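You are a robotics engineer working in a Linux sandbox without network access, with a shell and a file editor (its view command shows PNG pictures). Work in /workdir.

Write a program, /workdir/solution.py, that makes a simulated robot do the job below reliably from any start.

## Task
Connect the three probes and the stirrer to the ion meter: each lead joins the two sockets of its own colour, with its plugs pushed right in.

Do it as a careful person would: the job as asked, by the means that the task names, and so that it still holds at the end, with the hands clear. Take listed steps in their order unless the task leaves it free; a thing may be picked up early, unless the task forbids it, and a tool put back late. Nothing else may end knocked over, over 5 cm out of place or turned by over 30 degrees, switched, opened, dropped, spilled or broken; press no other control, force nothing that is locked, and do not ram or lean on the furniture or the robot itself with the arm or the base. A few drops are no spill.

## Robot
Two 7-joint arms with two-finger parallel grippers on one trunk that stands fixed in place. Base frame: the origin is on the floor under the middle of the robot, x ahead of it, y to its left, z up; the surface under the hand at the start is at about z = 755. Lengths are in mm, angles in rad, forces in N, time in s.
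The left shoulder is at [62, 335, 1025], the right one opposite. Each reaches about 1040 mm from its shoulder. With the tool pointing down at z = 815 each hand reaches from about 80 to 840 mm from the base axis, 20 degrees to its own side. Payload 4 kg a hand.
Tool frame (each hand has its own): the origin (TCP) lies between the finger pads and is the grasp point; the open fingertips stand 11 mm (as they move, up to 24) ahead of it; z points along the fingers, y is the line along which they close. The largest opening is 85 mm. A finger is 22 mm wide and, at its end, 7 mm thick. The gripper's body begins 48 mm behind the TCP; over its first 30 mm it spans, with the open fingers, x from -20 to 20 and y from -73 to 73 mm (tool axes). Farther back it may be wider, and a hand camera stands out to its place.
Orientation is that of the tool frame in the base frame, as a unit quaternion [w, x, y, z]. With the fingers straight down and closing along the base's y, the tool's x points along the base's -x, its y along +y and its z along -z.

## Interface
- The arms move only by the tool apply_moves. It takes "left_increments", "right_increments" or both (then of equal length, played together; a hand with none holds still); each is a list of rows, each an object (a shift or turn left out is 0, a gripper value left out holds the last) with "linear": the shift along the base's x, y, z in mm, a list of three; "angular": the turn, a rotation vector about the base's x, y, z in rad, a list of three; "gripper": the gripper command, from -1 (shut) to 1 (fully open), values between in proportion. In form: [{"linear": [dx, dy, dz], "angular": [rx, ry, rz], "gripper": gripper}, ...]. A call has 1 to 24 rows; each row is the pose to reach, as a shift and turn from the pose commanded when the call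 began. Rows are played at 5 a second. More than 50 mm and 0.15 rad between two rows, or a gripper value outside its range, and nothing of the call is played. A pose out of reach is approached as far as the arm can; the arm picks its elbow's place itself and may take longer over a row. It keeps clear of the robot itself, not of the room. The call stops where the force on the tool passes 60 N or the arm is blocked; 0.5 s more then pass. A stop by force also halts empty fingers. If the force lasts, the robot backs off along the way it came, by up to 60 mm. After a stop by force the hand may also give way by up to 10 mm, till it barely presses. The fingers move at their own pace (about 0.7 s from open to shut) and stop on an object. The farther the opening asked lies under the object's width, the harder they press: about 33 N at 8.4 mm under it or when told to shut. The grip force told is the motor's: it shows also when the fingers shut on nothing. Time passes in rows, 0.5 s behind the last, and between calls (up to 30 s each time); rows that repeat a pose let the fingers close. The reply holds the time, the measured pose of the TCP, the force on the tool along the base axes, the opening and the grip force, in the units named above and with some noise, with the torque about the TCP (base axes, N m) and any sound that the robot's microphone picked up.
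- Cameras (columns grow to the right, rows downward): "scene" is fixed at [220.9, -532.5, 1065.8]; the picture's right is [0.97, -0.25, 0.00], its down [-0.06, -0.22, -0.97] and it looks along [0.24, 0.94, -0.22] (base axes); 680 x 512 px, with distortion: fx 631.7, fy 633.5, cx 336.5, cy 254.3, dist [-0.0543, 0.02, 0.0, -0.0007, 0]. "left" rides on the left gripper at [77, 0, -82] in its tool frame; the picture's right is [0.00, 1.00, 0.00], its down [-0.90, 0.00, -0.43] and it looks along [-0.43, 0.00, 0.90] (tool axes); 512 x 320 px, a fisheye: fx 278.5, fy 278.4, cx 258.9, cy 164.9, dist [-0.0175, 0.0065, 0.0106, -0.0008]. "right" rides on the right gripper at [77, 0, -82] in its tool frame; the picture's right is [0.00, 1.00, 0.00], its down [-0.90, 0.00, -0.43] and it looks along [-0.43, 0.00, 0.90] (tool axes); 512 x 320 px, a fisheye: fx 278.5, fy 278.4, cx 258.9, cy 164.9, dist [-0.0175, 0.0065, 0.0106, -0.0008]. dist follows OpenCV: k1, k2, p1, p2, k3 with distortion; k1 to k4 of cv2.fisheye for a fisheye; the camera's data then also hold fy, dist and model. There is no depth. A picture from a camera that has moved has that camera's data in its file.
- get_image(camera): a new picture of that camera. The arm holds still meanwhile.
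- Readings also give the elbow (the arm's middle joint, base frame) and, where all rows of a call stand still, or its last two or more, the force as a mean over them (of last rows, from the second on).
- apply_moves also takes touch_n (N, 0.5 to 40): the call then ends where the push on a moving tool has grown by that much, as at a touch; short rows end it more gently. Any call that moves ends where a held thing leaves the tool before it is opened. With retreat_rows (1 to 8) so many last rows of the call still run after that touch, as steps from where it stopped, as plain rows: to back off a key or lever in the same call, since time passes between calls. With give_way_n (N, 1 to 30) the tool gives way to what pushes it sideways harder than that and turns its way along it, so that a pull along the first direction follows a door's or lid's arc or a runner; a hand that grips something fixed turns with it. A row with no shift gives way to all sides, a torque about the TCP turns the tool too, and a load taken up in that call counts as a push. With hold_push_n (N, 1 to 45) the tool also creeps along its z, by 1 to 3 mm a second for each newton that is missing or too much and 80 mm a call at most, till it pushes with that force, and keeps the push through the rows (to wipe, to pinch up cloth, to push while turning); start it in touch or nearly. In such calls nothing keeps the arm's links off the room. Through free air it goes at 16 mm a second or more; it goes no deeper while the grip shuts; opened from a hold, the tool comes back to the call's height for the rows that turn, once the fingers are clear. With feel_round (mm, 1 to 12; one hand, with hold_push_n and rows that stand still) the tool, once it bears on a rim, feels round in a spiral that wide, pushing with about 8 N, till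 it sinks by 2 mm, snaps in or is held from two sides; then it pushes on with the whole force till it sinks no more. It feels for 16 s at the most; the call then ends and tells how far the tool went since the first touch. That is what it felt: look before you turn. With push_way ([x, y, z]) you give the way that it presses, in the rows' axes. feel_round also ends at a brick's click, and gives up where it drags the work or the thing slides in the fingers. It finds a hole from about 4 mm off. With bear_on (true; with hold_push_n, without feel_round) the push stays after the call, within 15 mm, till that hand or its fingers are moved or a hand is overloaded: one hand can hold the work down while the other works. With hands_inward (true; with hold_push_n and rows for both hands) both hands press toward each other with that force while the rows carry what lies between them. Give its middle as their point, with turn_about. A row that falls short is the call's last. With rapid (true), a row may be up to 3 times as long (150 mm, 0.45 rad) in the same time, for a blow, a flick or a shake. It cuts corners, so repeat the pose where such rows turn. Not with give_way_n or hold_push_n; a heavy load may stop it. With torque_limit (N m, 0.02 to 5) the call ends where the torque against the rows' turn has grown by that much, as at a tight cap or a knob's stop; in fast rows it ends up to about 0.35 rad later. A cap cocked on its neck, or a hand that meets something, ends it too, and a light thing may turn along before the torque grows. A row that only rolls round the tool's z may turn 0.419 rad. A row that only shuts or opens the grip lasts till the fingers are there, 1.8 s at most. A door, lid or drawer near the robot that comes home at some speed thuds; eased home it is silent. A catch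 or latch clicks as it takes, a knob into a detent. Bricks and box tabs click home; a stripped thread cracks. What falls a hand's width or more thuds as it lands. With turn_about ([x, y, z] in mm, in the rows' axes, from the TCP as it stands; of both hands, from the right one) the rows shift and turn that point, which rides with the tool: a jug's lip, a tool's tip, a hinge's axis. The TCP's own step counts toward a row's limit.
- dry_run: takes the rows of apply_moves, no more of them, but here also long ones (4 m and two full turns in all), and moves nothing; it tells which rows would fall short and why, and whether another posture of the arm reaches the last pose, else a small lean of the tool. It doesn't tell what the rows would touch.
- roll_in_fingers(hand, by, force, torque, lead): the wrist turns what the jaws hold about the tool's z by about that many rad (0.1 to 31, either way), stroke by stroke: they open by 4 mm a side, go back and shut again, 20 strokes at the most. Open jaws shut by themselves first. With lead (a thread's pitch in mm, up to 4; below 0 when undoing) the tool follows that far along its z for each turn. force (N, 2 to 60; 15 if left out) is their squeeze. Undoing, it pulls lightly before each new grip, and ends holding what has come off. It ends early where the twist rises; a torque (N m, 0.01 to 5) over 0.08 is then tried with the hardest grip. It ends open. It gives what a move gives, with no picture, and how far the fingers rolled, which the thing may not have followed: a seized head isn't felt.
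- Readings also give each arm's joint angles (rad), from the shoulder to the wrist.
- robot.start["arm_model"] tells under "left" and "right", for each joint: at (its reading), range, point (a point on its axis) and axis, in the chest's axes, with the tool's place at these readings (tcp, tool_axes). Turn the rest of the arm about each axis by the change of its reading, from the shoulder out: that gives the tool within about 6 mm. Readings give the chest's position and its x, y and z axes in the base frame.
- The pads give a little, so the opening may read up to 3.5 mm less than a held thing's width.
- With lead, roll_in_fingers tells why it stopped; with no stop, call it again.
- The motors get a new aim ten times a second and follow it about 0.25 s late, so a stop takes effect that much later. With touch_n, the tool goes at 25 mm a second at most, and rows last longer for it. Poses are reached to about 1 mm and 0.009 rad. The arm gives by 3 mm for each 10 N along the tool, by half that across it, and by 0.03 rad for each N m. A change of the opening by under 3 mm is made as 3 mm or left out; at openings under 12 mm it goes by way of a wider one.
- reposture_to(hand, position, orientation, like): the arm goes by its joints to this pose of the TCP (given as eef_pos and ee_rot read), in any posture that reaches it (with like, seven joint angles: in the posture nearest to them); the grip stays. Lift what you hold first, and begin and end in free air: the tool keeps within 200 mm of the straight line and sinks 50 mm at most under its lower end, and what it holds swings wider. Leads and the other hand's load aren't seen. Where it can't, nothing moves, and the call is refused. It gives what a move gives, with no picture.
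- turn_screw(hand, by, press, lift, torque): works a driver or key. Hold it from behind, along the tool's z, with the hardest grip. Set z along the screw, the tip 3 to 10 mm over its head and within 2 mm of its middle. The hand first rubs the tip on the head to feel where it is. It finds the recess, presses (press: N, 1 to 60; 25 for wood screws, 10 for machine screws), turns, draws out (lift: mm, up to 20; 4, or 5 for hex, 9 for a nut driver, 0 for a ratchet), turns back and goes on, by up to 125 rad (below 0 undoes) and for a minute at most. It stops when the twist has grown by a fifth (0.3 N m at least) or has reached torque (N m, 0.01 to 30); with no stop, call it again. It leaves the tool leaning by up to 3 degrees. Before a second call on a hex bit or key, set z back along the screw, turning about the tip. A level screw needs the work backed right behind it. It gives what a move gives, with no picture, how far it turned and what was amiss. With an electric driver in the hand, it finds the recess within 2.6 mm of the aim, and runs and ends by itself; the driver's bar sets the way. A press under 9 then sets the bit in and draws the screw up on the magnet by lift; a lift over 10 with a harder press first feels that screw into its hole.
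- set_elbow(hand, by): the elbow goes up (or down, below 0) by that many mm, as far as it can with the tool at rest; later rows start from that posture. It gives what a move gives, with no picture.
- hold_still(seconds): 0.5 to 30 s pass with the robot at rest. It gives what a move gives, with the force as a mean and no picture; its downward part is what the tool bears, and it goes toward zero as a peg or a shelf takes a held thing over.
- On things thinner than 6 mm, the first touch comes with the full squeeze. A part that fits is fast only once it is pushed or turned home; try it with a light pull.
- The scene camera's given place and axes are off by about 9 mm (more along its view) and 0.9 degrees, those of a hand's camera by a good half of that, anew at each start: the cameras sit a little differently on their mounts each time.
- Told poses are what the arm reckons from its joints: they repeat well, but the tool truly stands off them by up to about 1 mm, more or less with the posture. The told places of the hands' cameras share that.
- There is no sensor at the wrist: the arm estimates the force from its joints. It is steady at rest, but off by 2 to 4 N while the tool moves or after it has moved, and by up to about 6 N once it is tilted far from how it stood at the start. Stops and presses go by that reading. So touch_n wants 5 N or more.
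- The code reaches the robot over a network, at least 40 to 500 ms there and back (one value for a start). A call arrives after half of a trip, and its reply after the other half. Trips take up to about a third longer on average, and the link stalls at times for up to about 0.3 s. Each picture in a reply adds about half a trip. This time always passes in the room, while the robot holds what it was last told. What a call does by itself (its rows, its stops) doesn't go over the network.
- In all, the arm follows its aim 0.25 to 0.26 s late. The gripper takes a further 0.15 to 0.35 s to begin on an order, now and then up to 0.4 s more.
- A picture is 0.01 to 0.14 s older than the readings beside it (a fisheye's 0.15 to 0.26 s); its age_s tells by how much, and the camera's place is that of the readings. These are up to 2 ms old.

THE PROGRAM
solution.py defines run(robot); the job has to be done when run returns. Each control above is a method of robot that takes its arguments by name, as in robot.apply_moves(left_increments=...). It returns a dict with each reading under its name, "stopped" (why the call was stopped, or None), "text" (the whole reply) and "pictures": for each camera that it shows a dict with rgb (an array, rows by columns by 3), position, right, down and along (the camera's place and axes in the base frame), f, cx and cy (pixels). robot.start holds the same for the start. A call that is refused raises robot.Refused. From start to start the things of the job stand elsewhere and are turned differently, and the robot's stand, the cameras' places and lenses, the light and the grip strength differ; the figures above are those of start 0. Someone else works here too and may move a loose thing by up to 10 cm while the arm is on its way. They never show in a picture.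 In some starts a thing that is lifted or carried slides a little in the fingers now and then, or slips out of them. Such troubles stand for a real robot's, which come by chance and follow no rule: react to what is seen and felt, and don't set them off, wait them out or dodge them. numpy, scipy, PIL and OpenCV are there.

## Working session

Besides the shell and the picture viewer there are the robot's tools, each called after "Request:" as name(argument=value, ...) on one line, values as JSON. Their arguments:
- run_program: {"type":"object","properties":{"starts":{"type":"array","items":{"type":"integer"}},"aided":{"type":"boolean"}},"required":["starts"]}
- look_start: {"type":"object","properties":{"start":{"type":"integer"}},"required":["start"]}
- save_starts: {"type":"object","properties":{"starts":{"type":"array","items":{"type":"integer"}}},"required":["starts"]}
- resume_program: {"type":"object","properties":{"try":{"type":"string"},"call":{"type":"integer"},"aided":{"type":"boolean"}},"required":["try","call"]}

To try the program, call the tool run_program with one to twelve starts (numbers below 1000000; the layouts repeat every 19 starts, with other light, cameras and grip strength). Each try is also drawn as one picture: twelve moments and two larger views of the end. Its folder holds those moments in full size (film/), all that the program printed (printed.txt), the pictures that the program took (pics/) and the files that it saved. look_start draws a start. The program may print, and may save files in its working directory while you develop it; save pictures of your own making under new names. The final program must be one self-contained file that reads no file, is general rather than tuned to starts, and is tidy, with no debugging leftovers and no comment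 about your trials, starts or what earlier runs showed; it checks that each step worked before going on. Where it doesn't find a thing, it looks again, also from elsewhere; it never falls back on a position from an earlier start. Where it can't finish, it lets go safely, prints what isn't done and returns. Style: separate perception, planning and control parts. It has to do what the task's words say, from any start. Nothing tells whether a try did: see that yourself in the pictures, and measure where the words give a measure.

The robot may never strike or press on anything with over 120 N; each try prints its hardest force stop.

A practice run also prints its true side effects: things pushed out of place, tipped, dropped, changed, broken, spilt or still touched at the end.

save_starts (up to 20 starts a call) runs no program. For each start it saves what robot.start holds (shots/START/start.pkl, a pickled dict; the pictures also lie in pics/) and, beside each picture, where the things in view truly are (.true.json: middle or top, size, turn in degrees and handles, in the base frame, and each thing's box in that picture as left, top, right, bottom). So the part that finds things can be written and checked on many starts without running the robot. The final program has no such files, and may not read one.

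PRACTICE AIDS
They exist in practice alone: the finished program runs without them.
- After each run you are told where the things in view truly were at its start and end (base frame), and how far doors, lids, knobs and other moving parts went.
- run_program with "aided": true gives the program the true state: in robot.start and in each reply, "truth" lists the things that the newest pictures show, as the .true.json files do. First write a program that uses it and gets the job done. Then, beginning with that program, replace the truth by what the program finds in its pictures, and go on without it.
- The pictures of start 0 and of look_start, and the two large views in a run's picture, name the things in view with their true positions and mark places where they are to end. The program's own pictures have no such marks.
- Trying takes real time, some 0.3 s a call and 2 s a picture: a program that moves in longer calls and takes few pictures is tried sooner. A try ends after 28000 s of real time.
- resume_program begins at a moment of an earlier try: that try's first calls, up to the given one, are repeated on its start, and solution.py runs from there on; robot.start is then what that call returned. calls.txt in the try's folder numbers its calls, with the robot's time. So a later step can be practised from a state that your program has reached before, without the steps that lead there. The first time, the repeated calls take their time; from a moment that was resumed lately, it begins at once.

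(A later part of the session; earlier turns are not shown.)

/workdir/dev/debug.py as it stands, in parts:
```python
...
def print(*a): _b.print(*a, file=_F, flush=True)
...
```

```bash
cd /workdir && sed -n 520,1000p solution.py
```

```text
def straight_path(start, end, step):
    """Poses from one (place, axes) to another."""
    shift, rotation = end[0] - start[0], turn_between(start[1], end[1])
    count = int(np.clip(np.ceil(max(np.linalg.norm(shift) / step, np.linalg.norm(rotation) / 0.11)), 1, 21))
    return [(start[0] + shift * t, turn(rotation * t) @ start[1]) for t in np.linspace(0, 1, count + 1)[1:]]


def viewing_pose(target, distance, toward, slant, roll, depth):
    """The tool pose whose camera sees the target along a line of sight.

    The line heads toward a bearing and slants from the vertical. With no roll about it the camera
    is on the far side of the hand. Depth is the angle from the tool's z to the line of sight.
    """
    sight = heading(toward) * np.sin(slant) - UP * np.cos(slant)
    axes = turn(-sight * roll) @ attitude(toward, slant + depth)
    return target - sight * distance - axes @ CAMERA_AT, axes


class Kinematics:
    """The arm's model: where the tool is in a posture, and which postures reach a pose."""

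    TRAVEL_WEIGHTS = np.array([0.6, 1.0, 0.6, 1.0, 0.8, 1.2, 0.3])
    JOINT_GIVE = np.array([1.1e-6] * 4 + [0.65e-6] * 3)  # rad per N mm
    TOOL_GIVE = 0.23  # mm per N
    HARDEST_PUSH = 42.0
    LONGEST_LEAD = 32.0

    def __init__(self, start, side):
        model = start["arm_model"][side]
        chest_axes, chest = np.array(start["chest axes"]).T, np.array(start["chest position"])
        self.at, self.range = np.array(model["at"]), np.array(model["range"])
        self.points = np.array(model["point"]) @ chest_axes.T + chest
        self.spins = np.array([unit(chest_axes @ axis) for axis in model["axis"]])
        self.tool = chest_axes @ model["tcp"] + chest, chest_axes @ np.array(model["tool_axes"]).T
        (tip, self.upright_axes), points, spins = self.forward(np.zeros(7))
        self.signs = np.sign(spins[:, 1] + spins[:, 2])
        self.shoulder = np.r_[points[0, :2], points[1, 2]]
        self.upper, self.fore, self.hand = np.diff([*points[1::2, 2], tip[2]])

    def forward(self, posture):
        """The tool's pose, and a point and the axis of each joint."""
        axes, shift, points, spins = np.eye(3), np.zeros(3), [], []
        for point, spin, angle in zip(self.points, self.spins, posture - self.at):
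            points.append(axes @ point + shift)
            spins.append(axes @ spin)
            axes = axes @ turn(spin * angle)
            shift = points[-1] - axes @ point
        return (axes @ self.tool[0] + shift, axes @ self.tool[1]), np.array(points), np.array(spins)

    def give(self, posture, force):
        """How far the aim has to lie ahead of a blocked tool for it to push with that force."""
        (place, _), points, spins = self.forward(posture)
        slopes = np.cross(spins, place - points)
        return slopes.T @ (slopes @ force * self.JOINT_GIVE) + force * self.TOOL_GIVE

    def twist(self, posture, force, point):
        """How far the aim has to be turned for the tool to stay as it is while it pushes at a point."""
        _, points, spins = self.forward(posture)
        return 1.4 * spins.T @ (np.cross(spins, point - points) @ force * self.JOINT_GIVE)

    def strongest(self, posture, way):
        """The hardest push along a way: an arm whose aim lies too far ahead of its tool stops as blocked."""
        return min(self.HARDEST_PUSH, self.LONGEST_LEAD / np.linalg.norm(self.give(posture, way)))

    def body(self, posture):
        """Balls (x, y, z, radius) that fill the arm and its hand."""
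        pose, points, _ = self.forward(posture)
        links = np.vstack([np.linspace(points[1], points[3], 8), np.linspace(points[3], points[5], 8)])
        return np.vstack([np.c_[links, np.full(len(links), 52.0)], hand_balls(pose)])

    def span(self, pose):
        return pose[0] - pose[1][:, 2] * self.hand - self.shoulder

    def reaches(self, pose):
        return 256 < np.linalg.norm(self.span(pose)) < self.upper + self.fore - 15

    def unfolded(self, pose, least_span):
        """The pose, moved away from the shoulder if the arm would have to fold too tightly for it."""
        span = self.span(pose)
        return shifted(pose, unit(span) * max(least_span - np.linalg.norm(span), 0))

    def can_take(self, *poses):
        return all(len(self.postures(pose)[0]) for pose in poses)

    def postures(self, pose):
        """Postures with a raised elbow that reach the pose, and how awkward each is."""
        span = self.span(pose)
        length = np.linalg.norm(span)
        bend = np.arccos(np.clip((length**2 - self.upper**2 - self.fore**2) / (2 * self.upper * self.fore), -1, 1))
        rise = np.arctan2(self.fore * np.sin(bend), self.upper + self.fore * np.cos(bend))
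        found, costs = [], []
        for swivel in np.linspace(-0.48, 0.48, 8) if self.reaches(pose) else ():
            hinge = turn(unit(span) * swivel) @ unit(np.cross(UP, span))
            along = turn(-hinge * rise) @ unit(span)
            if abs(self.shoulder[1] + along[1] * self.upper) > 470:
                continue
            upper = np.column_stack([np.cross(hinge, along), hinge, along])
            wrist = (upper @ turn([0, bend, 0])).T @ pose[1] @ self.upright_axes.T
            for first in self.spherical(upper):
                for last in self.spherical(wrist):
                    posture = np.r_[first, bend, last] * self.signs
                    room = np.delete(self.range[:, 1] - np.abs(posture), 3)
                    if room.min() > 0.2:
                        found.append(posture)
                        costs.append(4 * swivel**2 + 3 * np.sum(np.maximum(0.8 - room, 0)) + 0.3 * abs(posture[0]))
        return np.array(found), np.array(costs)

    @staticmethod
    def spherical(axes):
        """The two sets of angles of a roll, bend, roll joint that give these axes."""
        for sign in (1, -1):
            yield (np.arctan2(sign * axes[1, 2], sign * axes[0, 2]), sign * np.arccos(np.clip(axes[2, 2], -1, 1)),
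                   np.arctan2(sign * axes[2, 1], -sign * axes[2, 0]))

    def refine(self, posture, pose):
        for _ in range(8):
            (place, axes), points, spins = self.forward(posture)
            slopes = np.vstack([np.cross(spins, place - points).T / 300, spins.T])
            error = np.r_[(pose[0] - place) / 300, turn_between(axes, pose[1])]
            change = slopes.T @ np.linalg.solve(slopes @ slopes.T + 1e-3 * np.eye(6), error)
            posture = posture + change * min(1.0, 0.15 / (np.abs(change).max() + 1e-9))
        return posture

    def choose(self, posture, poses, room, other_arm):
        """The posture for the first pose that makes the way through all poses easiest, or None."""
        ahead, ahead_costs = None, None
        for pose in reversed(poses):
            found, costs = self.postures(pose)
            if not len(found):
                return None
            if ahead is not None:
                costs = costs + np.min(2 * self.travel(found[:, None], ahead[None]) + ahead_costs, axis=1)
            ahead, ahead_costs = found, costs
        crowding = np.array([max(110 - room.elbow_room(self.body(goal), other_arm), 0) / 15 for goal in ahead])
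        return self.refine(ahead[np.argmin(ahead_costs + crowding + self.travel(ahead, posture))], poses[0])

    def way(self, start, end, straight, detour, stride):
        """Postures from one to another; none if they leave the joints' range.

        The TCP keeps to the straight line or to the joints' own arc, and swings out by the detour.
        """
        first, last = self.forward(start)[0][0], self.forward(end)[0][0]
        length = np.linalg.norm(last - first) + 2 * np.linalg.norm(detour)
        count = int(np.ceil(max(self.travel(start, end) / 0.6, length / stride, 1 + np.any(detour))))
        postures = [start]
        for t in np.linspace(0, 1, count + 1)[1:-1]:
            posture = start + (end - start) * t
            place, axes = self.forward(posture)[0]
            place = (first + (last - first) * t if straight else place) + np.sin(np.pi * t) ** 0.5 * np.array(detour)
            postures.append(self.refine(posture, self.unfolded((place, axes), 262)))
            if np.any(np.abs(postures[-1] - self.range.mean(axis=1)) > np.ptp(self.range, axis=1) / 2 - 0.02):
                return []
        return postures + [end]

    def travel(self, start, end):
        return np.linalg.norm((end - start) * self.TRAVEL_WEIGHTS, axis=-1)


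def hand_outline():
    """Points on the hand and its wrist in the tool frame, with the fingers 22 mm apart."""
    def box(low, high):
        ticks = [np.linspace(a, b, int((b - a) / 12) + 2) for a, b in zip(low, high)]
        return np.stack(np.meshgrid(*ticks), axis=-1).reshape(-1, 3)

    points = [box((-11, -19, -12), (11, 19, 24)), box((38, -22, -118), (99, 22, -84)),
              box((46, -45, -167), (81, 45, -146)), box((-56, -22, -122), (-25, 22, -85))]
    for z in range(-88, -12, 8):
        half_x, half_y = np.interp(z, (-25, -12), (20, 11)), np.interp(z, (-58, -12), (68, 24))
        points.append(box((-half_x, -half_y, z), (half_x, half_y, z)))
    for z in range(-350, -95, 18):
        points.append([heading(a) * (40 if z > -150 else 48) + UP * z for a in rad(np.arange(0, 360, 30))])
    return np.unique(np.vstack(points), axis=0)


HAND = hand_outline()
HAND_BALLS = np.array([(0, 0, 5, 24), (0, 32, -62, 38), (0, -32, -62, 38), (72, 0, -100, 34), (60, 0, -155, 46),
                       *((0, 0, z, 48) for z in range(-110, -351, -40))], float)


def hand_balls(pose):
    return np.c_[pose[0] + HAND_BALLS[:, :3] @ pose[1].T, HAND_BALLS[:, 3]]


def gap_between(balls, others):
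    distances = np.linalg.norm(balls[:, None, :3] - others[None, :, :3], axis=2)
    return float(np.min(distances - balls[:, None, 3] - others[None, :, 3]))


class Room:
    """What is known of the things on the bench, and how near a hand comes to them."""

    def __init__(self):
        self.meter, self.stand, self.neighbour = ion_meter(), probe_stand(), chromatograph()
        self.front, self.left = 0.0, 600.0

    def fix_bounds(self):
        """Sets the x of the bench's front edge and the y of the wall by the chromatograph that is built in there."""
        self.front, self.left = self.neighbour.pose[:2] + (-222, 755)

    @property
    def instruments(self):
        return [thing for thing in (self.meter, self.stand, self.neighbour) if thing.pose is not None]

    def distances(self, points):
        """How far each point is from the instruments and from the wall on the left."""
        nearest = self.left - points[:, 1]
        for instrument in self.instruments:
            own = instrument.to_own(points)
            for low, high in instrument.all_boxes(stub=BARREL_LENGTH + SLEEVE_LENGTH + 15):
                outside = np.maximum(low - own, own - high)
                distance = np.linalg.norm(np.maximum(outside, 0), axis=1) + np.minimum(outside.max(axis=1), 0)
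                nearest = np.minimum(nearest, distance)
        return nearest

    def clearance(self, pose, opening=22.0):
        spread = np.where(HAND[:, 2] > -50, np.sign(HAND[:, 1]) * (opening - 22) / 2, 0)
        return self.distances(pose[0] + (HAND + np.outer(spread, [0, 1, 0])) @ pose[1].T).min()

    def elbow_room(self, body, other_arm):
        """How far an arm keeps from the other arm, and its links from the things on the bench."""
        links = body[:-len(HAND_BALLS)]
        return min(gap_between(body, other_arm), np.min(self.distances(links[:, :3]) - links[:, 3]) + 20)

    def anchor(self, colour):
        """Where a lead's cord leaves the plug that is already in, or None."""
        for instrument in (self.meter, self.stand):
            if colour in instrument.plugged:
                socket = instrument.socket(colour)
                return socket.place - socket.inward * (BARREL_LENGTH + SLEEVE_LENGTH)
        return None

    def hanging_cords(self):
        """Balls along the cords that arch from the probes down to the bench and on to the meter."""
        balls = [np.array([[0.0, 0.0, 0.0, 0.0]])]
        for colour in self.stand.plugged - {"red"}:
            top, end = self.stand.socket(colour).place, self.meter.socket(colour).place
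            foot = top + (end - top) * (0.5, 0.74, 0) - (122, 0, 0)
            arch = [top + (foot - top) * share + UP * up for share, up in ((0, 40), (0.25, 65), (0.65, -30), (1, -140))]
            balls += [np.c_[np.linspace(a, b, 6), np.full(6, CORD_THICKNESS)] for a, b in zip(arch, arch[1:])]
        return np.vstack(balls)

    def cord_clearance(self, pose):
        return gap_between(hand_balls(pose), self.hanging_cords())


DETOURS = [(0, 0, 0), (0, 0, 50), (-50, 0, 50), (0, 0, 110), (-70, 0, 110), (0, -70, 70), (0, 70, 70),
           (60, 0, 90), (0, 0, 190), (-90, 0, 190), (-110, 0, 60), (-40, 110, 130)]


def safe_ways(kinematics, room, start, end, other_arm, anchor=None):
    """The ways between two postures that keep the hand clear and a held cord slack, best first."""
    ends = [kinematics.forward(posture)[0] for posture in (start, end)]
    elbows = np.array([kinematics.forward(posture)[1][3] for posture in (start, end)])
    low_elbow, wide_elbow = min(1230.0, elbows[:, 2].min() - 40), max(520.0, np.abs(elbows[:, 1]).max() + 20)
    apart = min(50.0, *(room.elbow_room(kinematics.body(posture), other_arm) - 8 for posture in (start, end)))
    margin = min(25.0, *(room.clearance(pose) - 3 for pose in ends))
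    floor = min(BENCH_Z + 110, *(pose[0][2] - 12 for pose in ends))
    tether = np.inf if anchor is None else max(CORD_LENGTH - 50, *(np.linalg.norm(p - anchor) + 5 for p, _ in ends))
    berths = [(pose[0], room.cord_clearance(pose) - 5) for pose in ends]

    def fine(posture):
        pose, points, _ = kinematics.forward(posture)
        return (pose[0][2] > floor and room.clearance(pose) > margin and pose[0][0] > 180
                and points[3, 2] > low_elbow and abs(points[3, 1]) < wide_elbow
                and room.elbow_room(kinematics.body(posture), other_arm) > apart
                and (anchor is None or np.linalg.norm(pose[0] - anchor) < tether))

    def snagging(posture):
        pose = kinematics.forward(posture)[0]
        berth = min(55.0, *(gap + 0.25 * np.linalg.norm(pose[0] - place) for place, gap in berths))
        return berth - room.cord_clearance(pose)

    stride, checks = (170, (0.2, 0.4, 0.6, 0.8, 0.99)) if anchor is None else (55, (0.5, 0.99))
    risky = []
    for detour, straight in product(DETOURS, (True, False)):
        way = kinematics.way(start, end, straight, detour, stride)
        postures = [a + (b - a) * t for a, b in zip(way, way[1:]) for t in checks]
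        if way and all(map(fine, postures)):
            risk = max(map(snagging, postures))
            if risk > 0:
                risky.append((risk + np.linalg.norm(detour) / 20, way))
            else:
                yield way[1:]
    yield from (way[1:] for _, way in sorted(risky, key=lambda choice: choice[0]))


FINGER_CORNER = np.array([-11.0, 0.0, 24.0])
GRIP_TILT = rad(25)


class Hold:
    """How a plug that was taken from the bench sits in the tool frame, its pin to the camera's side.

    Fingertips that keep a rise above the bench pass over other cords, but hold a plug only well enough to move it.
    """

    def __init__(self, tilt=GRIP_TILT, rise=0.0):
        self.tilt, self.square = tilt, not rise
        self.axis = np.array([np.cos(tilt), 0.0, np.sin(tilt)])
        self.top = np.array([np.sin(tilt), 0.0, -np.cos(tilt)])
        back = np.interp(tilt, rad([0, 12]), [24, 16]) if rise else BARREL_LENGTH + 0.8 - GRIP_HEIGHT * np.tan(tilt)
        self.face = FINGER_CORNER + self.axis * back + self.top * (GRIP_HEIGHT - rise)

    @property
    def tip(self):
        return self.face + self.axis * PIN_LENGTH

    @property
    def fit(self):
        """Whether the fingers hold enough of the barrel to push it home, and stay behind its face."""
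        back = (self.face - FINGER_CORNER) @ self.axis
        return self.square and 22 * np.cos(self.tilt) + 1.5 < back < min(31, 18.5 + GRIP_HEIGHT / np.tan(self.tilt))

    def pose(self, face, axes):
        """The tool pose that puts the barrel's face at that place."""
        return face - axes @ self.face, axes

    def lying(self, face, yaw):
        return self.pose(face, attitude(yaw, self.tilt))

    def before(self, socket, axes, gap, shift=0.0):
        """The tool pose with the pin's tip that far in front of a socket."""
        return self.pose(socket.place - socket.inward * (PIN_LENGTH + gap) + shift, axes)


STAGING_GAPS = (55, 45, 35)


def staging_poses(kinematics, socket, hold, axes):
    """Poses on the way into a socket, from the farthest one at which the camera shows it."""
    poses = [hold.before(socket, axes, gap) for gap in (*STAGING_GAPS, 0) if gap < 20 + 90 * hold.tilt]
    return [pose for pose in poses if kinematics.can_take(pose)]


def insertion_attitudes(kinematics, room, instrument, colour, hold):
    """The tool's axes at a socket for each turn about the socket's axis that will do, with costs, best first."""
    socket, facing = instrument.socket(colour), instrument.pose[2]
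    if socket.upright:
        toward = np.clip(rad(-25), facing - rad(25), facing)
        liked = attitude(toward + np.pi, np.pi / 2 - hold.tilt, toward)
    else:
        liked = attitude(facing, hold.tilt)
    found = []
    for roll in range(-56, 57, 7):
        axes = turn(socket.inward * rad(roll)) @ liked
        poses = [hold.before(socket, axes, gap) for gap in (STAGING_GAPS[-1], 0, -PIN_LENGTH)]
        spans = [np.linalg.norm(kinematics.span(pose)) for pose in poses]
        if kinematics.can_take(*poses) and min(room.clearance(pose) for pose in poses) > 0.5:
            found.append((abs(roll) / 10 + max(max(spans) - 670, 0) / 15 + max(272 - min(spans), 0) / 8, axes))
    return sorted(found, key=lambda choice: choice[0])


def retreat_path(kinematics, room, pose):
    """Poses that take the opened fingers back from a plug that is in, bending toward where there is room."""
    choices = []
    for ahead, lean, pitch in product((0, -20, 20), rad([0, 12, -12, 24, -24]), rad([0, 10, 20, 30])):
        path = [(pose[0] + pose[1] @ (ahead * t**2, 0, -60 * t), pose[1] @ turn((lean * t, pitch * t, 0)))
                for t in np.linspace(0, 1, 7)[1:]]
        cost = abs(ahead) / 20 + 6 * (abs(lean) + pitch)
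        cost += sum(max(266 - np.linalg.norm(kinematics.span(step)), 0) / 4 for step in path)
        choices.append((cost + sum(max(10 - room.clearance(step, 28), 0) / 2 for step in path), path))
    return min(choices, key=lambda choice: choice[0])[1]


def lookout_pose(kinematics, room, instrument, hold, anchor, away):
    """A pose that keeps a held plug above an instrument's height and shows the instrument past it; or None."""
    height = max(high[2] for _, high in instrument.all_boxes(stub=BARREL_LENGTH))
    for tilt, back, side in ((42, 70, 0), (42, 70, -50), (34, 50, 0), (25, 25, 0), (15, 0, 0), (45, 90, -90)):
        face = instrument.to_room((-back - away, side, height + 45))
        pose = hold.pose(face, attitude(instrument.pose[2] - np.arctan(side / 130), rad(tilt)))
        slack = anchor is None or np.linalg.norm(face - anchor) < CORD_LENGTH
        if slack and room.clearance(pose) > 10 and kinematics.can_take(pose):
            return pose
    return None


def brace_pose(kinematics, room, instrument, colour, posture, other_arm):
    """Where the shut fingers of the free hand can bear on an instrument's top, and its cost; or (None, inf)."""
    choices = []
    for spot, tilt, swing, roll in product(instrument.bare_spots, range(20, 61, 10), range(-75, 76, 15), (0, 90, -90)):
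        contact = instrument.to_room(spot)
        toward = bearing(contact - kinematics.shoulder) + rad(swing)
        axes = attitude(toward + rad(roll), rad(tilt), toward)
        pose = contact - axes @ (FINGER_CORNER if roll == 0 else (0, -np.sign(roll) * 7, FINGER_CORNER[2])), axes
        span = np.linalg.norm(kinematics.span(pose))
        if 280 < span < 712:
            cost = abs(spot[1] - instrument.sockets[colour].place[1]) / 14 + tilt / 30 + abs(roll) / 15
            cost += max(span - 670, 0) / 20
            choices.append((cost + max(80 - gap_between(hand_balls(pose), other_arm), 0) / 10, cost, pose))
    best, lowest = None, np.inf
    for least, cost, pose in sorted(choices, key=lambda choice: choice[0]):
        if least < lowest and room.clearance(shifted(pose, UP * 15), opening=0) > 11:
            goal = kinematics.choose(posture, [pose, shifted(pose, UP * 40)], room, other_arm)
            gap = -np.inf if goal is None else room.elbow_room(kinematics.body(goal), other_arm)
            cost += max(80 - gap, 0) / 10
            if gap > 35 and cost < lowest:
                best, lowest = pose, cost
    return best, lowest


def plan_insertion(arm, room, instrument, colour, hold):
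    """The tool's axes at a socket, and where the other hand is to brace the instrument. Either may be None."""
    socket, helper = instrument.socket(colour), arm.other
    best, lowest = (None, None), np.inf
    for cost, axes in insertion_attitudes(arm.kinematics, room, instrument, colour, hold):
        if socket.upright:
            return axes, None
        if cost + 1.5 < lowest:
            poses = [hold.before(socket, axes, gap) for gap in (STAGING_GAPS[-1], -PIN_LENGTH)]
            posture = arm.kinematics.choose(arm.posture, poses, room, helper.body)
            busy = np.vstack([arm.kinematics.body(arm.kinematics.refine(posture, pose)) for pose in poses])
            brace, extra = brace_pose(helper.kinematics, room, instrument, colour, helper.posture, busy)
            if cost + min(extra, 30) < lowest:
                best, lowest = (axes, brace), cost + min(extra, 30)
    return best


class Grasp:
    """A way to take a plug or a piece of cord. The fingers may meet it askew, and then turn it as they shut."""

    def __init__(self, plug, tilt, skew, offset=0.0, rise=0.0, cost=0.0):
        self.plug, self.tilt, self.rise = plug, tilt, rise
        self.cost = cost + 6 * abs(skew) + 0.1 * abs(offset) + (6 + 4 * tilt if rise else 6 * abs(tilt - GRIP_TILT))
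        self.opening = 22.0 + 36 * abs(np.tan(skew))
        self.yaw = plug.yaw + skew
        self.hold = Hold(tilt, rise)
        centre = plug.place + np.cross(UP, heading(self.yaw)) * offset
        self.pose = self.hold.lying(centre + heading(self.yaw) * BARREL_LENGTH / 2, self.yaw)

    def crowding(self, points):
        """How many square millimetres of other leads the fingertips would land on or sweep."""
        points = points - (self.pose[0] + self.pose[1] @ FINGER_CORNER)
        along, across, height = points @ heading(self.yaw), points @ self.pose[1][:, 1], points[:, 2]
        slope = np.tan(self.tilt)
        under = (height > 0.5) & (-along - 1 < height * slope) & ((along - 1) * slope < height) & (along < 23)
        return int(np.sum(under & (np.abs(across) < self.opening / 2 + 7)))


def plug_grasps(plug):
    stances = [(rad(tilt), 0.0) for tilt in (25, 38, 50, 12)] + [(rad(tilt), CORD_THICKNESS) for tilt in (0, 12, 25)]
    return [Grasp(plug, tilt, skew, offset, rise) for tilt, rise in stances
            for skew in rad([0, 10, -10, 20, -20, 32, -32, 44, -44]) for offset in (0.0, 2.5, -2.5)]


def cord_grasps(room, cord, spared):
    """Ways to pinch a cord on the bench, best near its loose end, but not within a length that is spared."""
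    for back in np.arange(spared, cord.along.max() - 70, 12.0):
        index = np.argmin(np.abs(cord.along.max() - back - cord.along) - 4 * cord.seen_twice)
        place, yaw, agreement = cord.piece(index)
        cost = (back - spared) / 15 + 8 * ramp(-agreement, -0.3, 0)
        for side, tilt, skew in product((0, np.pi), rad([25, 5, 45]), rad([0, 25, -25])):
            if place[0] > room.front + 18:
                yield Grasp(Plug(cord.colour, place, yaw + side), tilt, skew, cost=cost)


def choose_grasp(kinematics, room, grasps, other_leads):
    """The best of some grasps and its cost, or (None, inf)."""
    best, lowest = None, np.inf
    for grasp in grasps:
        above = shifted(grasp.pose, UP * 50)
        if grasp.cost < lowest and kinematics.reaches(grasp.pose):
            cost = grasp.cost + min(grasp.crowding(other_leads) / 2, 30)
            clear = min(room.clearance(pose, grasp.opening) for pose in (grasp.pose, above)) if cost < lowest else 0
            cost += max(12 - clear, 0) * 0.8 + 0.08 * max(40 - room.cord_clearance(above), 0)
            if clear > 5 and cost < lowest and kinematics.can_take(grasp.pose, above):
                best, lowest = grasp, cost
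    return best, lowest


def drag_poses(kinematics, room, grasp, cord, other_leads):
    """Where a pinched cord is lifted and then drawn, for its plug to trail into the open; or None."""
    pinch, lift = grasp.plug.place, UP * (45 + 0.3 * cord.hidden)
    slack = cord.along[cord.nearest(pinch)]
    trailing = cord.along.max() + cord.hidden - slack
    reach = np.zeros(3) if cord.anchor is None else pinch + lift - cord.anchor
    raised = shifted(grasp.pose, lift - unit(reach) * max(np.linalg.norm(reach) - slack, 0))
    choices = []
    for place in pinch + level_grid((-240, -240), (241, 241), 0, 20.0).reshape(-1, 3):
        if place[0] > room.front + 45 and (cord.anchor is None or np.linalg.norm(place + lift - cord.anchor) < slack):
            trail = cord.end - place
            rest = place + unit(trail) * min(trailing, np.linalg.norm(trail))
```

```bash
cd /workdir && sed -n 1000,1400p solution.py
```

```text
            rest = place + unit(trail) * min(trailing, np.linalg.norm(trail))
            cost = 0.1 * np.linalg.norm(place - pinch) + 2 * max(trailing + 40 - np.linalg.norm(trail), 0)
            cost += 4 * max(25 - room.clearance(Hold().lying(rest, bearing(trail))), 0)
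            cost += 3 * max(room.front + 70 - rest[0], 0)
            cost += 3 * (25 - np.linalg.norm(other_leads - rest, axis=1).min(initial=25))
            cost += 0.2 * np.sum(cdist(other_leads[::10], np.linspace(pinch, place, 8)).min(axis=1) < 35)
            swing = turn(UP * np.clip(np.arcsin(np.cross(unit(cord.end - pinch), unit(trail))[2]), -0.8, 0.8))
            choices.append((cost, (place + swing @ (grasp.pose[0] - pinch), swing @ grasp.pose[1])))
    for _, pose in sorted(choices, key=lambda choice: choice[0]):
        path = [raised, *straight_path(raised, shifted(pose, lift), 25)]
        if room.clearance(pose) > 10 and min(map(room.clearance, path)) > 4 and kinematics.can_take(pose, *path):
            return raised, path[-1]
    return None


def urgency(instrument, plug):
    """How much a plug ought to go first, since other plugs in the instrument will get in the hand's way."""
    stubs = [instrument.socket(c) for c in instrument.sockets if c != plug.colour and c not in instrument.plugged]
    nearest = min((np.linalg.norm(s.place - s.inward * 30 - plug.place) for s in stubs), default=np.inf)
    return 25 * ramp(-nearest, -170, -70)


def free_place(carrier, taker, room, hold, plug, other_leads, least_shift):
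    """A pose for one arm to lay a held plug down near where it lay, where an arm takes it easily; or None."""
    anchor = room.anchor(plug.colour)
    shifts = level_grid((-180, -180), (181, 181), 0, 15.0).reshape(-1, 3)
    shifts = shifts[np.linalg.norm(shifts, axis=1) >= least_shift]
    places = [(np.linalg.norm(shift) + 0.5 * max(shift @ heading(plug.yaw), 0) + 70 * abs(swing),
               plug.face + shift, plug.yaw + swing)
              for shift, swing in product(shifts, rad([0, 30, -30, 60, -60, 90, -90]))]
    best, lowest = None, np.inf
    for cost, face, yaw in sorted(places, key=lambda place: place[0]):
        if cost > lowest:
            break
        tail = face - heading(yaw) * (BARREL_LENGTH + SLEEVE_LENGTH)
        if min(face[0], face[0] - 140 * np.cos(yaw)) < room.front + 40:
            continue
        if anchor is not None and np.linalg.norm(tail - anchor) > CORD_LENGTH - 40:
            continue
        cost += 8 * (25 - np.linalg.norm(other_leads - (face + tail) / 2, axis=1).min(initial=25))
        visits = [(kinematics, held.lying(face + UP * up, yaw))
                  for kinematics, held in ((carrier, hold), (taker, Hold())) for up in (0, 50)]
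        cost += 1.5 * max(50 - room.cord_clearance(visits[-1][1]), 0)
        if (cost < lowest and all(270 < np.linalg.norm(kinematics.span(pose)) < 700 for kinematics, pose in visits)
                and all(room.clearance(pose) > 22 and kinematics.can_take(pose) for kinematics, pose in visits)):
            best, lowest = visits[0][1], cost
    return best


# ======================================================================
# Control
# ======================================================================

TAUT_CORD = 12.0

# Where the pin is tried round a socket's reckoned place: across the fingers, and along them.
SEARCH = [(0, 0), (0, -2.5), (0, 2.5), (0, -4.8), (2.5, 0), (-2.5, 0), (0, 4.8)]

# How a plug is pushed until it goes home: lift and swing of its pin in degrees, and the most force.
PUSHES = [(1, 0, 26), (6, 0, 26), (-3, 0, 26), (12, 0, 26), (2, 4, 26), (2, -4, 26), (2, 0, 33), (19, 0, 26)]


class Setback(Exception):
    """A step did not work; the job looks again and goes on."""


class Lost(Setback):
    """An instrument is not where it was last seen."""


class Link:
    """The robot, with its latest readings and the sounds that it has heard."""

    def __init__(self, robot):
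        self.robot, self.readings, self.sounds = robot, dict(robot.start), []

    def call(self, control, **arguments):
        """Gives the control's reply, or None if it is refused."""
        try:
            reply = getattr(self.robot, control)(**arguments)
        except self.robot.Refused:
            return None
        self.readings.update(reply)
        self.sounds += [line for line in reply["text"].splitlines() if "heard" in line]
        return reply

    def count(self, sound):
        return sum(line.count(sound) for line in self.sounds)


class Arm:
    """One arm with its gripper and its camera."""

    def __init__(self, link, side, room):
        self.link, self.side, self.room = link, side, room
        self.kinematics = Kinematics(link.robot.start, side)
        self.mount = np.zeros(6)
        self.calibrated = False
        self.other = None
        first = View(link.robot.start["pictures"][side], self.mount)
        self.tool_in_camera = first.told_axes @ (self.place - first.told_place), first.told_axes @ self.axes

    def reading(self, name):
        return self.link.readings[f"{self.side}_{name}"]

    @property
    def place(self):
        return np.array(self.reading("eef_pos"), float)

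    @property
    def axes(self):
        w, x, y, z = self.reading("ee_rot")
        return Rotation.from_quat([x, y, z, w]).as_matrix()

    @property
    def pose(self):
        return self.place, self.axes

    @property
    def posture(self):
        return np.array(self.reading("joint angles"), float)

    @property
    def body(self):
        return self.kinematics.body(self.posture)

    @property
    def force(self):
        return np.array(self.reading("contact_force"), float)

    @property
    def holds_plug(self):
        return 9 < self.reading("opening") < 20

    def play(self, poses, opening=None, **options):
        """Runs through up to 24 poses, counted from where the tool is. Tells why it stopped, if it did."""
        (place, axes), poses = self.pose, [self.kinematics.unfolded(pose, 248) for pose in poses]
        rows = [{"linear": (p - place).tolist(), "angular": turn_between(axes, a).tolist()} for p, a in poses]
        if opening is not None:
            rows[0]["gripper"] = float(np.clip(opening / 42.5 - 1, -1, 1))
        reply = self.link.call("apply_moves", **{f"{self.side}_increments": rows}, **options)
        if reply is None:
            raise Setback(f"a move of the {self.side} hand was refused")
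        return reply["stopped"]

    def go(self, pose, opening=None, step=20.0, rest=1, **options):
        """A short move in a straight line."""
        path = straight_path(self.pose, pose, step)
        stopped = self.play(path + path[-1:] * rest, opening, **options)
        if stopped:
            raise Setback(f"the {self.side} hand was stopped: {stopped}")

    def settle(self, pose):
        """Goes to a pose near other things, stopping at a touch, and takes out what error is left."""
        for _ in range(4):
            self.go(pose, touch_n=14)
            if np.linalg.norm(self.place - pose[0]) < 0.6:
                return
        if np.linalg.norm(self.place - pose[0]) > 2.0:
            raise Setback(f"the {self.side} hand falls short of its aim")

    def touch_down(self, pose, beyond=7.0):
        """Lowers the hand to a pose and beyond, until it touches. Gives how far above the pose it came to rest."""
        self.settle(shifted(pose, UP * 16))
        self.play(straight_path(self.pose, shifted(pose, -UP * beyond), 4.0), touch_n=5)
        return self.place[2] - pose[0][2]

    def let_go(self):
        """Lowers what the fingers hold as far as the way is clear, opens them and rises."""
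        path = straight_path(self.pose, shifted(self.pose, UP * (BENCH_Z + 22 - self.place[2])), 10.0)
        path = list(takewhile(lambda pose: self.room.clearance(pose) > 3 and self.kinematics.reaches(pose), path))
        if path:
            self.play(path, touch_n=6)
        self.grip(28)
        self.go(shifted(self.pose, UP * 70), touch_n=15)

    def lean(self, force, axes=None, point=np.zeros(3), shift=0.0):
        """Makes a blocked point of the tool push by that much more, and turns the tool about it to these axes."""
        place, now = self.pose
        axes = now if axes is None else axes
        shift = shift + self.kinematics.give(self.posture, force)
        twist = self.kinematics.twist(self.posture, force, place + now @ point)
        end = place + (now - axes) @ point + shift, turn(twist) @ axes
        self.play(straight_path(self.pose, end, np.clip(np.linalg.norm(shift) / 1.9, 1, 8)) + [end])

    def bear_down(self, way, idle):
        """Leans on what the tool touches, as hard as the arm can. Tells whether the push holds."""
        for share in (1.0, 0.8):
            force = share * self.kinematics.strongest(self.posture, way)
            self.lean(way * (force + (self.force - idle) @ way))
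            if (idle - self.force) @ way > 0.6 * force:
                return True
        return False

    def relax(self, idle):
        """Takes the load off the tool, until it feels the force that it felt in free air."""
        for _ in range(5):
            if np.linalg.norm(self.force - idle) > 4.0:
                self.lean(0.9 * (self.force - idle))

    def grip(self, opening):
        """Sets the fingers and gives the opening that they come to."""
        self.play([self.pose] * 3, opening)
        for _ in range(3):
            before = self.reading("opening")
            self.play([self.pose])
            if abs(self.reading("opening") - before) < 0.4:
                break
        return self.reading("opening")

    def finds_way(self, pose, onward=(), anchor=None):
        """A long move by the joints, to the posture that suits the poses that are to follow. Tells if it got there."""
        for _ in range(3):
            start = self.posture
            goal = self.kinematics.choose(start, [pose, *onward], self.room, self.other.body)
            if goal is None:
                break
            for way in safe_ways(self.kinematics, self.room, start, goal, self.other.body, anchor):
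                poses = [self.kinematics.forward(like)[0] for like in way[:-1]] + [pose]
                if all(self.hop(*step) for step in zip(poses, way)):
                    return True
                if self.kinematics.travel(start, self.posture) > 0.05:
                    break
            else:
                break
        return False

    def travel(self, pose, **way):
        if not self.finds_way(pose, **way):
            raise Setback(f"the {self.side} arm finds no way to {np.round(pose[0])}")

    def reposture(self, pose, like):
        x, y, z, w = Rotation.from_matrix(pose[1]).as_quat().tolist()
        reply = self.link.call("reposture_to", hand=self.side, position=pose[0].tolist(), orientation=[w, x, y, z],
                               like=like.tolist())
        if reply is not None and reply["stopped"]:
            raise Setback(f"the {self.side} arm was stopped: {reply['stopped']}")

    def hop(self, pose, like):
        """One leg of a long move. Tells whether the arm got there. If it pulls a lead taut, it goes back."""
        before, pull = (self.pose, self.posture), np.linalg.norm(self.force)
        self.reposture(pose, like)
        if np.linalg.norm(self.force) > max(TAUT_CORD, pull):
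            self.reposture(*before)
            raise Setback(f"the {self.side} hand pulls on a lead that is caught")
        return np.linalg.norm(self.place - pose[0]) < 5 and np.linalg.norm(turn_between(self.axes, pose[1])) < 0.05

    def look(self, opening=None):
        """Takes a picture at rest, and notes any instrument in it that has been moved."""
        self.play([self.pose] * (1 if opening is None else 4), opening)
        view = View(self.link.call("get_image", camera=self.side)["pictures"][self.side], self.mount)
        for instrument in (self.room.meter, self.room.stand):
            if instrument.pose is not None:
                follow_instrument(instrument, view)
        return view

    def views_from(self, poses, opening=None):
        """Pictures from those of the poses that the arm gets to."""
        return (self.look(opening) for pose in poses if self.finds_way(pose))

    def pose_in(self, view):
        """Where the tool was when a picture was taken."""
        place, axes = self.tool_in_camera
        return view.told_place + view.told_axes.T @ place, view.told_axes.T @ axes


class Insertion:
    """Puts the plug that an arm holds before a socket into it."""

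    def __init__(self, arm, socket, hold, axes):
        self.arm, self.socket, self.hold, self.axes = arm, socket, hold, axes
        self.side, self.top = axes[:, 1], axes @ hold.top
        self.snaps = arm.link.count("snap")
        self.idle, self.line = arm.force, None

    @property
    def tip(self):
        return self.arm.place + self.arm.axes @ self.hold.tip

    @property
    def depth(self):
        return (self.tip - self.socket.place) @ self.socket.inward

    @property
    def snapped(self):
        return self.arm.link.count("snap") > self.snaps

    def push(self, force, axes):
        """Brings the push to that force. The hand yields sideways, but not where the plug could tip over in it."""
        load, inward = self.arm.force - self.idle, self.socket.inward
        aside = 0.7 * (load @ self.side - np.clip(load @ self.side, -2, 2))
        drift = 0.0 if self.line is None else (self.tip - self.line) @ self.top
        self.arm.lean(inward * (force + load @ inward) + self.side * aside, axes, self.hold.tip, -self.top * drift)

    def feel(self):
        """Tries the pin round the socket's place. Tells whether it has sunk in, and not passed by a probe."""
        for aside, over in SEARCH:
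            shift = self.side * aside + self.top * over
            self.arm.settle(self.hold.before(self.socket, self.axes, 3, shift))
            self.idle, self.line = self.arm.force, None
            self.arm.go(self.hold.before(self.socket, self.axes, -3, shift), step=2)
            self.push(6, self.axes)
            self.line, touched = self.tip, self.depth
            for force in (10, 14):
                if not self.snapped:
                    self.push(force, self.axes)
            if self.snapped or touched < 7 and self.depth > min(touched + 0.4, 2.9):
                return True
            self.arm.relax(self.idle)
            self.arm.go(shifted(self.arm.pose, -self.socket.inward * max(8, self.depth + 4)))
        return False

    def drive_home(self):
        """Pushes harder and harder until the plug snaps in. One that jams is eased, turned and pushed again."""
        arm, hold = self.arm, self.hold
        strongest = arm.kinematics.strongest(arm.posture, self.socket.inward)
        force = 14
        for number, (lift, swing, most) in enumerate(PUSHES):
            axes = self.axes @ turn(np.cross(hold.axis, hold.top) * rad(lift) + hold.top * rad(swing))
            pose, most = hold.before(self.socket, axes, -5), min(most, strongest)
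            if number and (arm.room.clearance(pose) < 0 or not arm.kinematics.can_take(pose)):
                continue
            for force in (*np.arange(force + 4, most - 1, 4.0), most, most):
                snapped = self.snapped
                self.push(force, axes)
                if snapped or not -1 < self.depth < 15:
                    return
            if self.snapped:
                return
            self.push(7, axes)
            force = 3
        hold.square = False

    def run(self):
        """Tells whether the plug has snapped in. If it has not, the hand has drawn back with it."""
        if self.feel():
            self.drive_home()
            self.arm.relax(self.idle)
        if not self.snapped:
            self.arm.go(self.hold.before(self.socket, self.arm.axes, 25), step=5)
        return self.snapped


# ======================================================================
# The job
# ======================================================================

def tool_pose(place, yaw, tilt=0.0, toward=0.0):
    return np.array(place, float), attitude(rad(yaw), rad(tilt), rad(toward))


PARKED = {"left": tool_pose((265, 470, 1110), 90), "right": tool_pose((320, -200, 1090), 150)}
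OVERVIEWS = {
    "left": [tool_pose((420, 330, 1080), 140, 25), tool_pose((480, 400, 1090), 140, 35, -10),
             tool_pose((460, 230, 1090), 130, 30), tool_pose((370, 380, 1080), 140, 5)],
    "right": [tool_pose((370, 0, 1070), 180, 22), tool_pose((380, 70, 1060), 180, 38),
              tool_pose((350, -100, 1080), 180, 35), tool_pose((340, 20, 1080), 180, 5)],
}

# Target in the instrument's frame, distance, and in degrees: bearing, slant, roll and depth.
CALIBRATION_VIEWS = {
    "probe stand": [((25, -20, 100), 270, 0, 42, 135, 20), ((0, -40, 34), 190, -10, 40, 155, 25),
                    ((55, 0, 165), 150, -20, 30, 165, 25), ((55, 0, 165), 200, 0, 12, 80, 5),
                    ((55, 0, 165), 160, 0, 10, 0, 12), ((55, 0, 165), 220, 0, 22, -50, 8),
                    ((0, -40, 34), 170, 0, 20, 0, 3), ((25, -20, 100), 270, -20, 35, 110, 10)],
    "ion meter": [((0, 0, 34), 250, 5, 48, 175, 20), ((0, 0, 34), 230, 25, 42, 115, 5),
                  ((0, 0, 34), 230, -15, 42, 115, 5), ((0, 0, 34), 240, 15, 35, 55, 8),
                  ((0, 0, 34), 160, 0, 21, 0, 4), ((0, 0, 34), 220, 0, 25, -50, 8),
                  ((0, 0, 34), 230, -10, 40, 0, 0), ((0, 0, 34), 230, -25, 38, -90, 5)],
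}
PROBE_VIEWS = [((55, 0, 165), 205, 0, 12, 90, 8), ((55, 0, 165), 220, -20, 20, 120, 8),
               ((55, 0, 165), 220, 0, 10, 0, 12)]
INSPECTION_VIEWS = {
    "probe stand": [((25, -20, 110), 320, -10, 40, 160, 20), ((25, -20, 110), 320, -35, 40, 150, 20),
                    ((25, -20, 110), 320, 15, 40, 135, 20), ((25, -20, 110), 330, -20, 35, 110, 10)],
    "ion meter": [((-15, 0, 34), 260, 0, 20, 175, 20), ((-15, 0, 34), 260, 25, 25, 115, 5),
                  ((-15, 0, 34), 280, 0, 12, 0, 8)],
}

# A way to get at a loose plug. Without a grasp, the plug is first to be drawn out by its cord.
Choice = namedtuple("Choice", "delay cost colour arm grasp bench", defaults=[None] * 3)


class Job:
    def __init__(self, robot):
        self.room, self.link = Room(), Link(robot)
        self.left, self.right = Arm(self.link, "left", self.room), Arm(self.link, "right", self.room)
        self.left.other, self.right.other = self.right, self.left
        self.arm_for = {self.room.meter: self.right, self.room.stand: self.left}
        self.working, self.probes_at, self.pops, self.ghosts, self.edge_checks = None, None, 0, [], 3
        self.tries, self.misses, self.laid = Counter(), Counter(), Counter()

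    def inserter(self, instrument, colour):
        """The right hand serves the level sockets if it can, which leaves the left one room to brace."""
        arm = self.left if instrument.sockets[colour].upright else self.right
        return arm if insertion_attitudes(arm.kinematics, self.room, instrument, colour, Hold()) else arm.other

    def take_turn(self, arm):
        """Clears the bench of the other arm."""
        if self.working not in (None, arm):
            self.working.travel(PARKED[self.working.side])
```

```bash
cd /workdir && tail -c 120 src/1_perception.py | cat -A | tail -3 && printf '\n\n' >> src/1_perception.py && python3 final.py && grep -n -B3 '^# =====' solution.py | head -60 && grep -n -i -E 'D\(|debug|truth|pickle|open\(|imwrite|start [0-9]|TODO' solution.py; python3 -m py_compile solution.py && echo compiled; md5sum solution.py
python3 - <<'E'
for s in (48213,120457,560011,867530,77001,33347,641288,218460,905122,702941,15003,486215,350018,812367,99120,264580):
    print(s, s%19)
E
```

```text
1e-3) * 4 - 0.6, 0, 1)$
    return covered @ side / covered.sum() * across if 11 < covered.sum() * step < 17.5 else None$
used once: []
attrs never read: set()
1835 lines
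57-    return np.clip((value - low) / (high - low), 0.0, 1.0)
58-
59-
60:# ======================================================================
61-# Perception
62:# ======================================================================
--
504-    return covered @ side / covered.sum() * across if 11 < covered.sum() * step < 17.5 else None
505-
506-
507:# ======================================================================
508-# Planning
509:# ======================================================================
--
1048-    return best
1049-
1050-
1051:# ======================================================================
1052-# Control
1053:# ======================================================================
--
1342-        return self.snapped
1343-
1344-
1345:# ======================================================================
1346-# The job
1347:# ======================================================================
71:        u, _, vt = np.linalg.svd([picture["right"], picture["down"], picture["along"]])
162:            boxes.append((np.min(ends, axis=0) - across, np.max(ends, axis=0) + across))
185:def probe_stand():
206:def level_grid(low, high, z, step):
208:    x, y = np.meshgrid(np.arange(low[0], high[0], step), np.arange(low[1], high[1], step), indexing="ij")
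218:        grid = level_grid(low - pad * step, high + pad * step, BENCH_Z + z, step)
242:        pose, match = search_instrument(instrument, [view], place - 135, place + 136, yaw + rad(np.arange(-45, 46, 3)))
258:    radius = np.hypot(*np.meshgrid(offsets, offsets))
272:    around = cv2.filter2D(value, -1, ring)
273:    darkness = 1 - cv2.filter2D(value, -1, ring_kernel(0, 1.8, step)) / (around + 0.02)
274:    ringed = cv2.filter2D(coloured, -1, ring)
304:        patch = level_grid(middle[:2] - (14, 22), middle[:2] + (14.5, 22.5), place[2], 1.0)
332:                found.append(Sighting(view, colour, socket.place, pixel, 0.3))
334:            found.append(Sighting(view, number, place, find_key(view, instrument, place), 1.2))
353:        if len({id(sighting.view) for sighting in seen}) < 4:
398:        grid = level_grid(self.low, self.low + 2 * reach, PLUG_REST_Z, 1.0)
425:        along, across = np.meshgrid(np.arange(-44.0, 45), np.arange(-9.0, 10), indexing="ij")
435:    def lead(self, colour):
444:        return np.vstack([self.lead(other) for other in COLOURS if other != colour])
472:        return middle, bearing(np.linalg.svd(self.points[near] - middle)[2][0]), self.seen_twice[near].mean()
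518:def shifted(pose, shift):
556:        (tip, self.upright_axes), points, spins = self.forward(np.zeros(7))
561:    def forward(self, posture):
565:            points.append(axes @ point + shift)
566:            spins.append(axes @ spin)
573:        (place, _), points, spins = self.forward(posture)
579:        _, points, spins = self.forward(posture)
588:        pose, points, _ = self.forward(posture)
598:    def unfolded(self, pose, least_span):
601:        return shifted(pose, unit(span) * max(least_span - np.linalg.norm(span), 0))
625:                        found.append(posture)
626:                        costs.append(4 * swivel**2 + 3 * np.sum(np.maximum(0.8 - room, 0)) + 0.3 * abs(posture[0]))
638:            (place, axes), points, spins = self.forward(posture)
648:        for pose in reversed(poses):
663:        first, last = self.forward(start)[0][0], self.forward(end)[0][0]
669:            place, axes = self.forward(posture)[0]
671:            postures.append(self.refine(posture, self.unfolded((place, axes), 262)))
684:        return np.stack(np.meshgrid(*ticks), axis=-1).reshape(-1, 3)
690:        points.append(box((-half_x, -half_y, z), (half_x, half_y, z)))
692:        points.append([heading(a) * (40 if z > -150 else 48) + UP * z for a in rad(np.arange(0, 360, 30))])
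714:        self.meter, self.stand, self.neighbour = ion_meter(), probe_stand(), chromatograph()
773:    ends = [kinematics.forward(posture)[0] for posture in (start, end)]
774:    elbows = np.array([kinematics.forward(posture)[1][3] for posture in (start, end)])
783:        pose, points, _ = kinematics.forward(posture)
790:        pose = kinematics.forward(posture)[0]
802:                risky.append((risk + np.linalg.norm(detour) / 20, way))
805:    yield from (way[1:] for _, way in sorted(risky, key=lambda choice: choice[0]))
809:GRIP_TILT = rad(25)
822:        back = np.interp(tilt, rad([0, 12]), [24, 16]) if rise else BARREL_LENGTH + 0.8 - GRIP_HEIGHT * np.tan(tilt)
860:        toward = np.clip(rad(-25), facing - rad(25), facing)
866:        axes = turn(socket.inward * rad(roll)) @ liked
870:            found.append((abs(roll) / 10 + max(max(spans) - 670, 0) / 15 + max(272 - min(spans), 0) / 8, axes))
871:    return sorted(found, key=lambda choice: choice[0])
877:    for ahead, lean, pitch in product((0, -20, 20), rad([0, 12, -12, 24, -24]), rad([0, 10, 20, 30])):
882:        choices.append((cost + sum(max(10 - room.clearance(step, 28), 0) / 2 for step in path), path))
891:        pose = hold.pose(face, attitude(instrument.pose[2] - np.arctan(side / 130), rad(tilt)))
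903:        toward = bearing(contact - kinematics.shoulder) + rad(swing)
904:        axes = attitude(toward + rad(roll), rad(tilt), toward)
910:            choices.append((cost + max(80 - gap_between(hand_balls(pose), other_arm), 0) / 10, cost, pose))
912:    for least, cost, pose in sorted(choices, key=lambda choice: choice[0]):
913:        if least < lowest and room.clearance(shifted(pose, UP * 15), opening=0) > 11:
914:            goal = kinematics.choose(posture, [pose, shifted(pose, UP * 40)], room, other_arm)
947:        self.hold = Hold(tilt, rise)
961:    stances = [(rad(tilt), 0.0) for tilt in (25, 38, 50, 12)] + [(rad(tilt), CORD_THICKNESS) for tilt in (0, 12, 25)]
963:            for skew in rad([0, 10, -10, 20, -20, 32, -32, 44, -44]) for offset in (0.0, 2.5, -2.5)]
972:        for side, tilt, skew in product((0, np.pi), rad([25, 5, 45]), rad([0, 25, -25])):
981:        above = shifted(grasp.pose, UP * 50)
997:    raised = shifted(grasp.pose, lift - unit(reach) * max(np.linalg.norm(reach) - slack, 0))
999:    for place in pinch + level_grid((-240, -240), (241, 241), 0, 20.0).reshape(-1, 3):
1004:            cost += 4 * max(25 - room.clearance(Hold().lying(rest, bearing(trail))), 0)
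1009:            choices.append((cost, (place + swing @ (grasp.pose[0] - pinch), swing @ grasp.pose[1])))
1010:    for _, pose in sorted(choices, key=lambda choice: choice[0]):
1011:        path = [raised, *straight_path(raised, shifted(pose, lift), 25)]
1027:    shifts = level_grid((-180, -180), (181, 181), 0, 15.0).reshape(-1, 3)
1031:              for shift, swing in product(shifts, rad([0, 30, -30, 60, -60, 90, -90]))]
1033:    for cost, face, yaw in sorted(places, key=lambda place: place[0]):
1043:                  for kinematics, held in ((carrier, hold), (taker, Hold())) for up in (0, 50)]
1138:        (place, axes), poses = self.pose, [self.kinematics.unfolded(pose, 248) for pose in poses]
1165:        self.settle(shifted(pose, UP * 16))
1166:        self.play(straight_path(self.pose, shifted(pose, -UP * beyond), 4.0), touch_n=5)
1171:        path = straight_path(self.pose, shifted(self.pose, UP * (BENCH_Z + 22 - self.place[2])), 10.0)
1176:        self.go(shifted(self.pose, UP * 70), touch_n=15)
1220:                poses = [self.kinematics.forward(like)[0] for like in way[:-1]] + [pose]
1231:            raise Setback(f"the {self.side} arm finds no way to {np.round(pose[0])}")
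1286:    def snapped(self):
1311:            self.arm.go(shifted(self.arm.pose, -self.socket.inward * max(8, self.depth + 4)))
1320:            axes = self.axes @ turn(np.cross(hold.axis, hold.top) * rad(lift) + hold.top * rad(swing))
1350:    return np.array(place, float), attitude(rad(yaw), rad(tilt), rad(toward))
1397:        return arm if insertion_attitudes(arm.kinematics, self.room, instrument, colour, Hold()) else arm.other
1407:    def find(self, arm, wanted):
1416:                    limits = (380, -250), (850, 600), rad(np.arange(-60, 61, 3))
1430:        poses = (viewing_pose(instrument.to_room(target), distance, instrument.pose[2] + rad(toward), *rad(angles))
1438:            self.find(arm, [instrument])
1447:                self.find(arm, [thing for thing in things if thing.pose is None])
1464:            self.find(self.left, [stand])
1471:        poses = [viewing_pose(np.array([x, y + shift, PLUG_REST_Z]), 310, yaw, 0, 0, rad(12)) for shift in shifts]
1503:            maps.append(bench)
1517:        hover = shifted(grasp.pose, UP * 70 - heading(grasp.yaw) * 15)
1519:            hover = shifted(grasp.pose, UP * 50)
1526:        points, other_leads = np.vstack([m.lead(colour) for m in maps]), np.vstack([m.leads_but(colour) for m in maps])
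1530:        cord = Cord(colour, points, room.anchor(colour))
1535:        for grasp, _, arm in sorted(plans, key=lambda plan: plan[1] + 3 * (plan[2] is not self.working)):
1541:        points = self.close_look(arm, grasp, way[1:]).lead(colour)
1545:        near = Cord(colour, points)
1547:        pose = shifted(grasp.pose, grasp.pose[1][:, 1] * aside)
1548:        arm.go(shifted(pose, UP * 40), opening=grasp.opening, touch_n=14)
1550:        arm.play([shifted(arm.pose, UP * 0.5)])
1563:            self.ghosts.append(grasp.plug)
1568:        arm.go(shifted(grasp.pose, UP * 40), opening=grasp.opening)
1571:            arm.play([shifted(arm.pose, UP * 0.5)])
1580:    def check_hold(self, arm, view, colour, hold):
1604:                arm.travel(shifted(pose, UP * 45), anchor=anchor)
1607:                arm.go(shifted(arm.pose, UP * 70))
1627:                arm.go(shifted(arm.pose, UP * 55), step=15)
1642:            self.check_hold(arm, view, colour, hold)
1661:    def braced(self, helper, instrument, pose):
1663:        if pose is None or not helper.finds_way(shifted(pose, UP * 40), onward=[pose]):
1676:            helper.go(shifted(pose, UP * 40))
1682:        self.check_hold(arm, view, colour, hold)
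1697:        instrument.plugged.add(colour)
1708:                with self.braced(arm.other, instrument, brace):
1715:                    self.find(arm.other, [instrument])
1730:        def seated(hold):
1739:        hold = self.pick(arm, grasp, seated(grasp.hold))
1741:            arm.go(shifted(arm.pose, UP * 55), step=15)
1745:                self.check_hold(arm, arm.look(), colour, hold)
1746:            if seated(hold):
1748:                self.plug_in(arm, instrument, colour, hold, seated(hold))
1777:        for instrument, colour in sorted(shown, key=shown.get)[:pops - self.pops]:
1780:                instrument.plugged.discard(colour)
1797:                arm.go(shifted(arm.pose, UP * 60), touch_n=15)
1800:                    self.find(arm, [instrument])
1809:                    arm.go(shifted(arm.pose, UP * max(PARKED[arm.side][0][2] - arm.place[2], 0)), touch_n=15)
compiled
6fbe23d6b68aedb7e8653a0b56022bf0  solution.py
48213 10
120457 16
560011 5
867530 9
77001 13
33347 2
641288 0
218460 17
905122 0
702941 17
15003 12
486215 5
350018 0
812367 3
99120 16
264580 5
```

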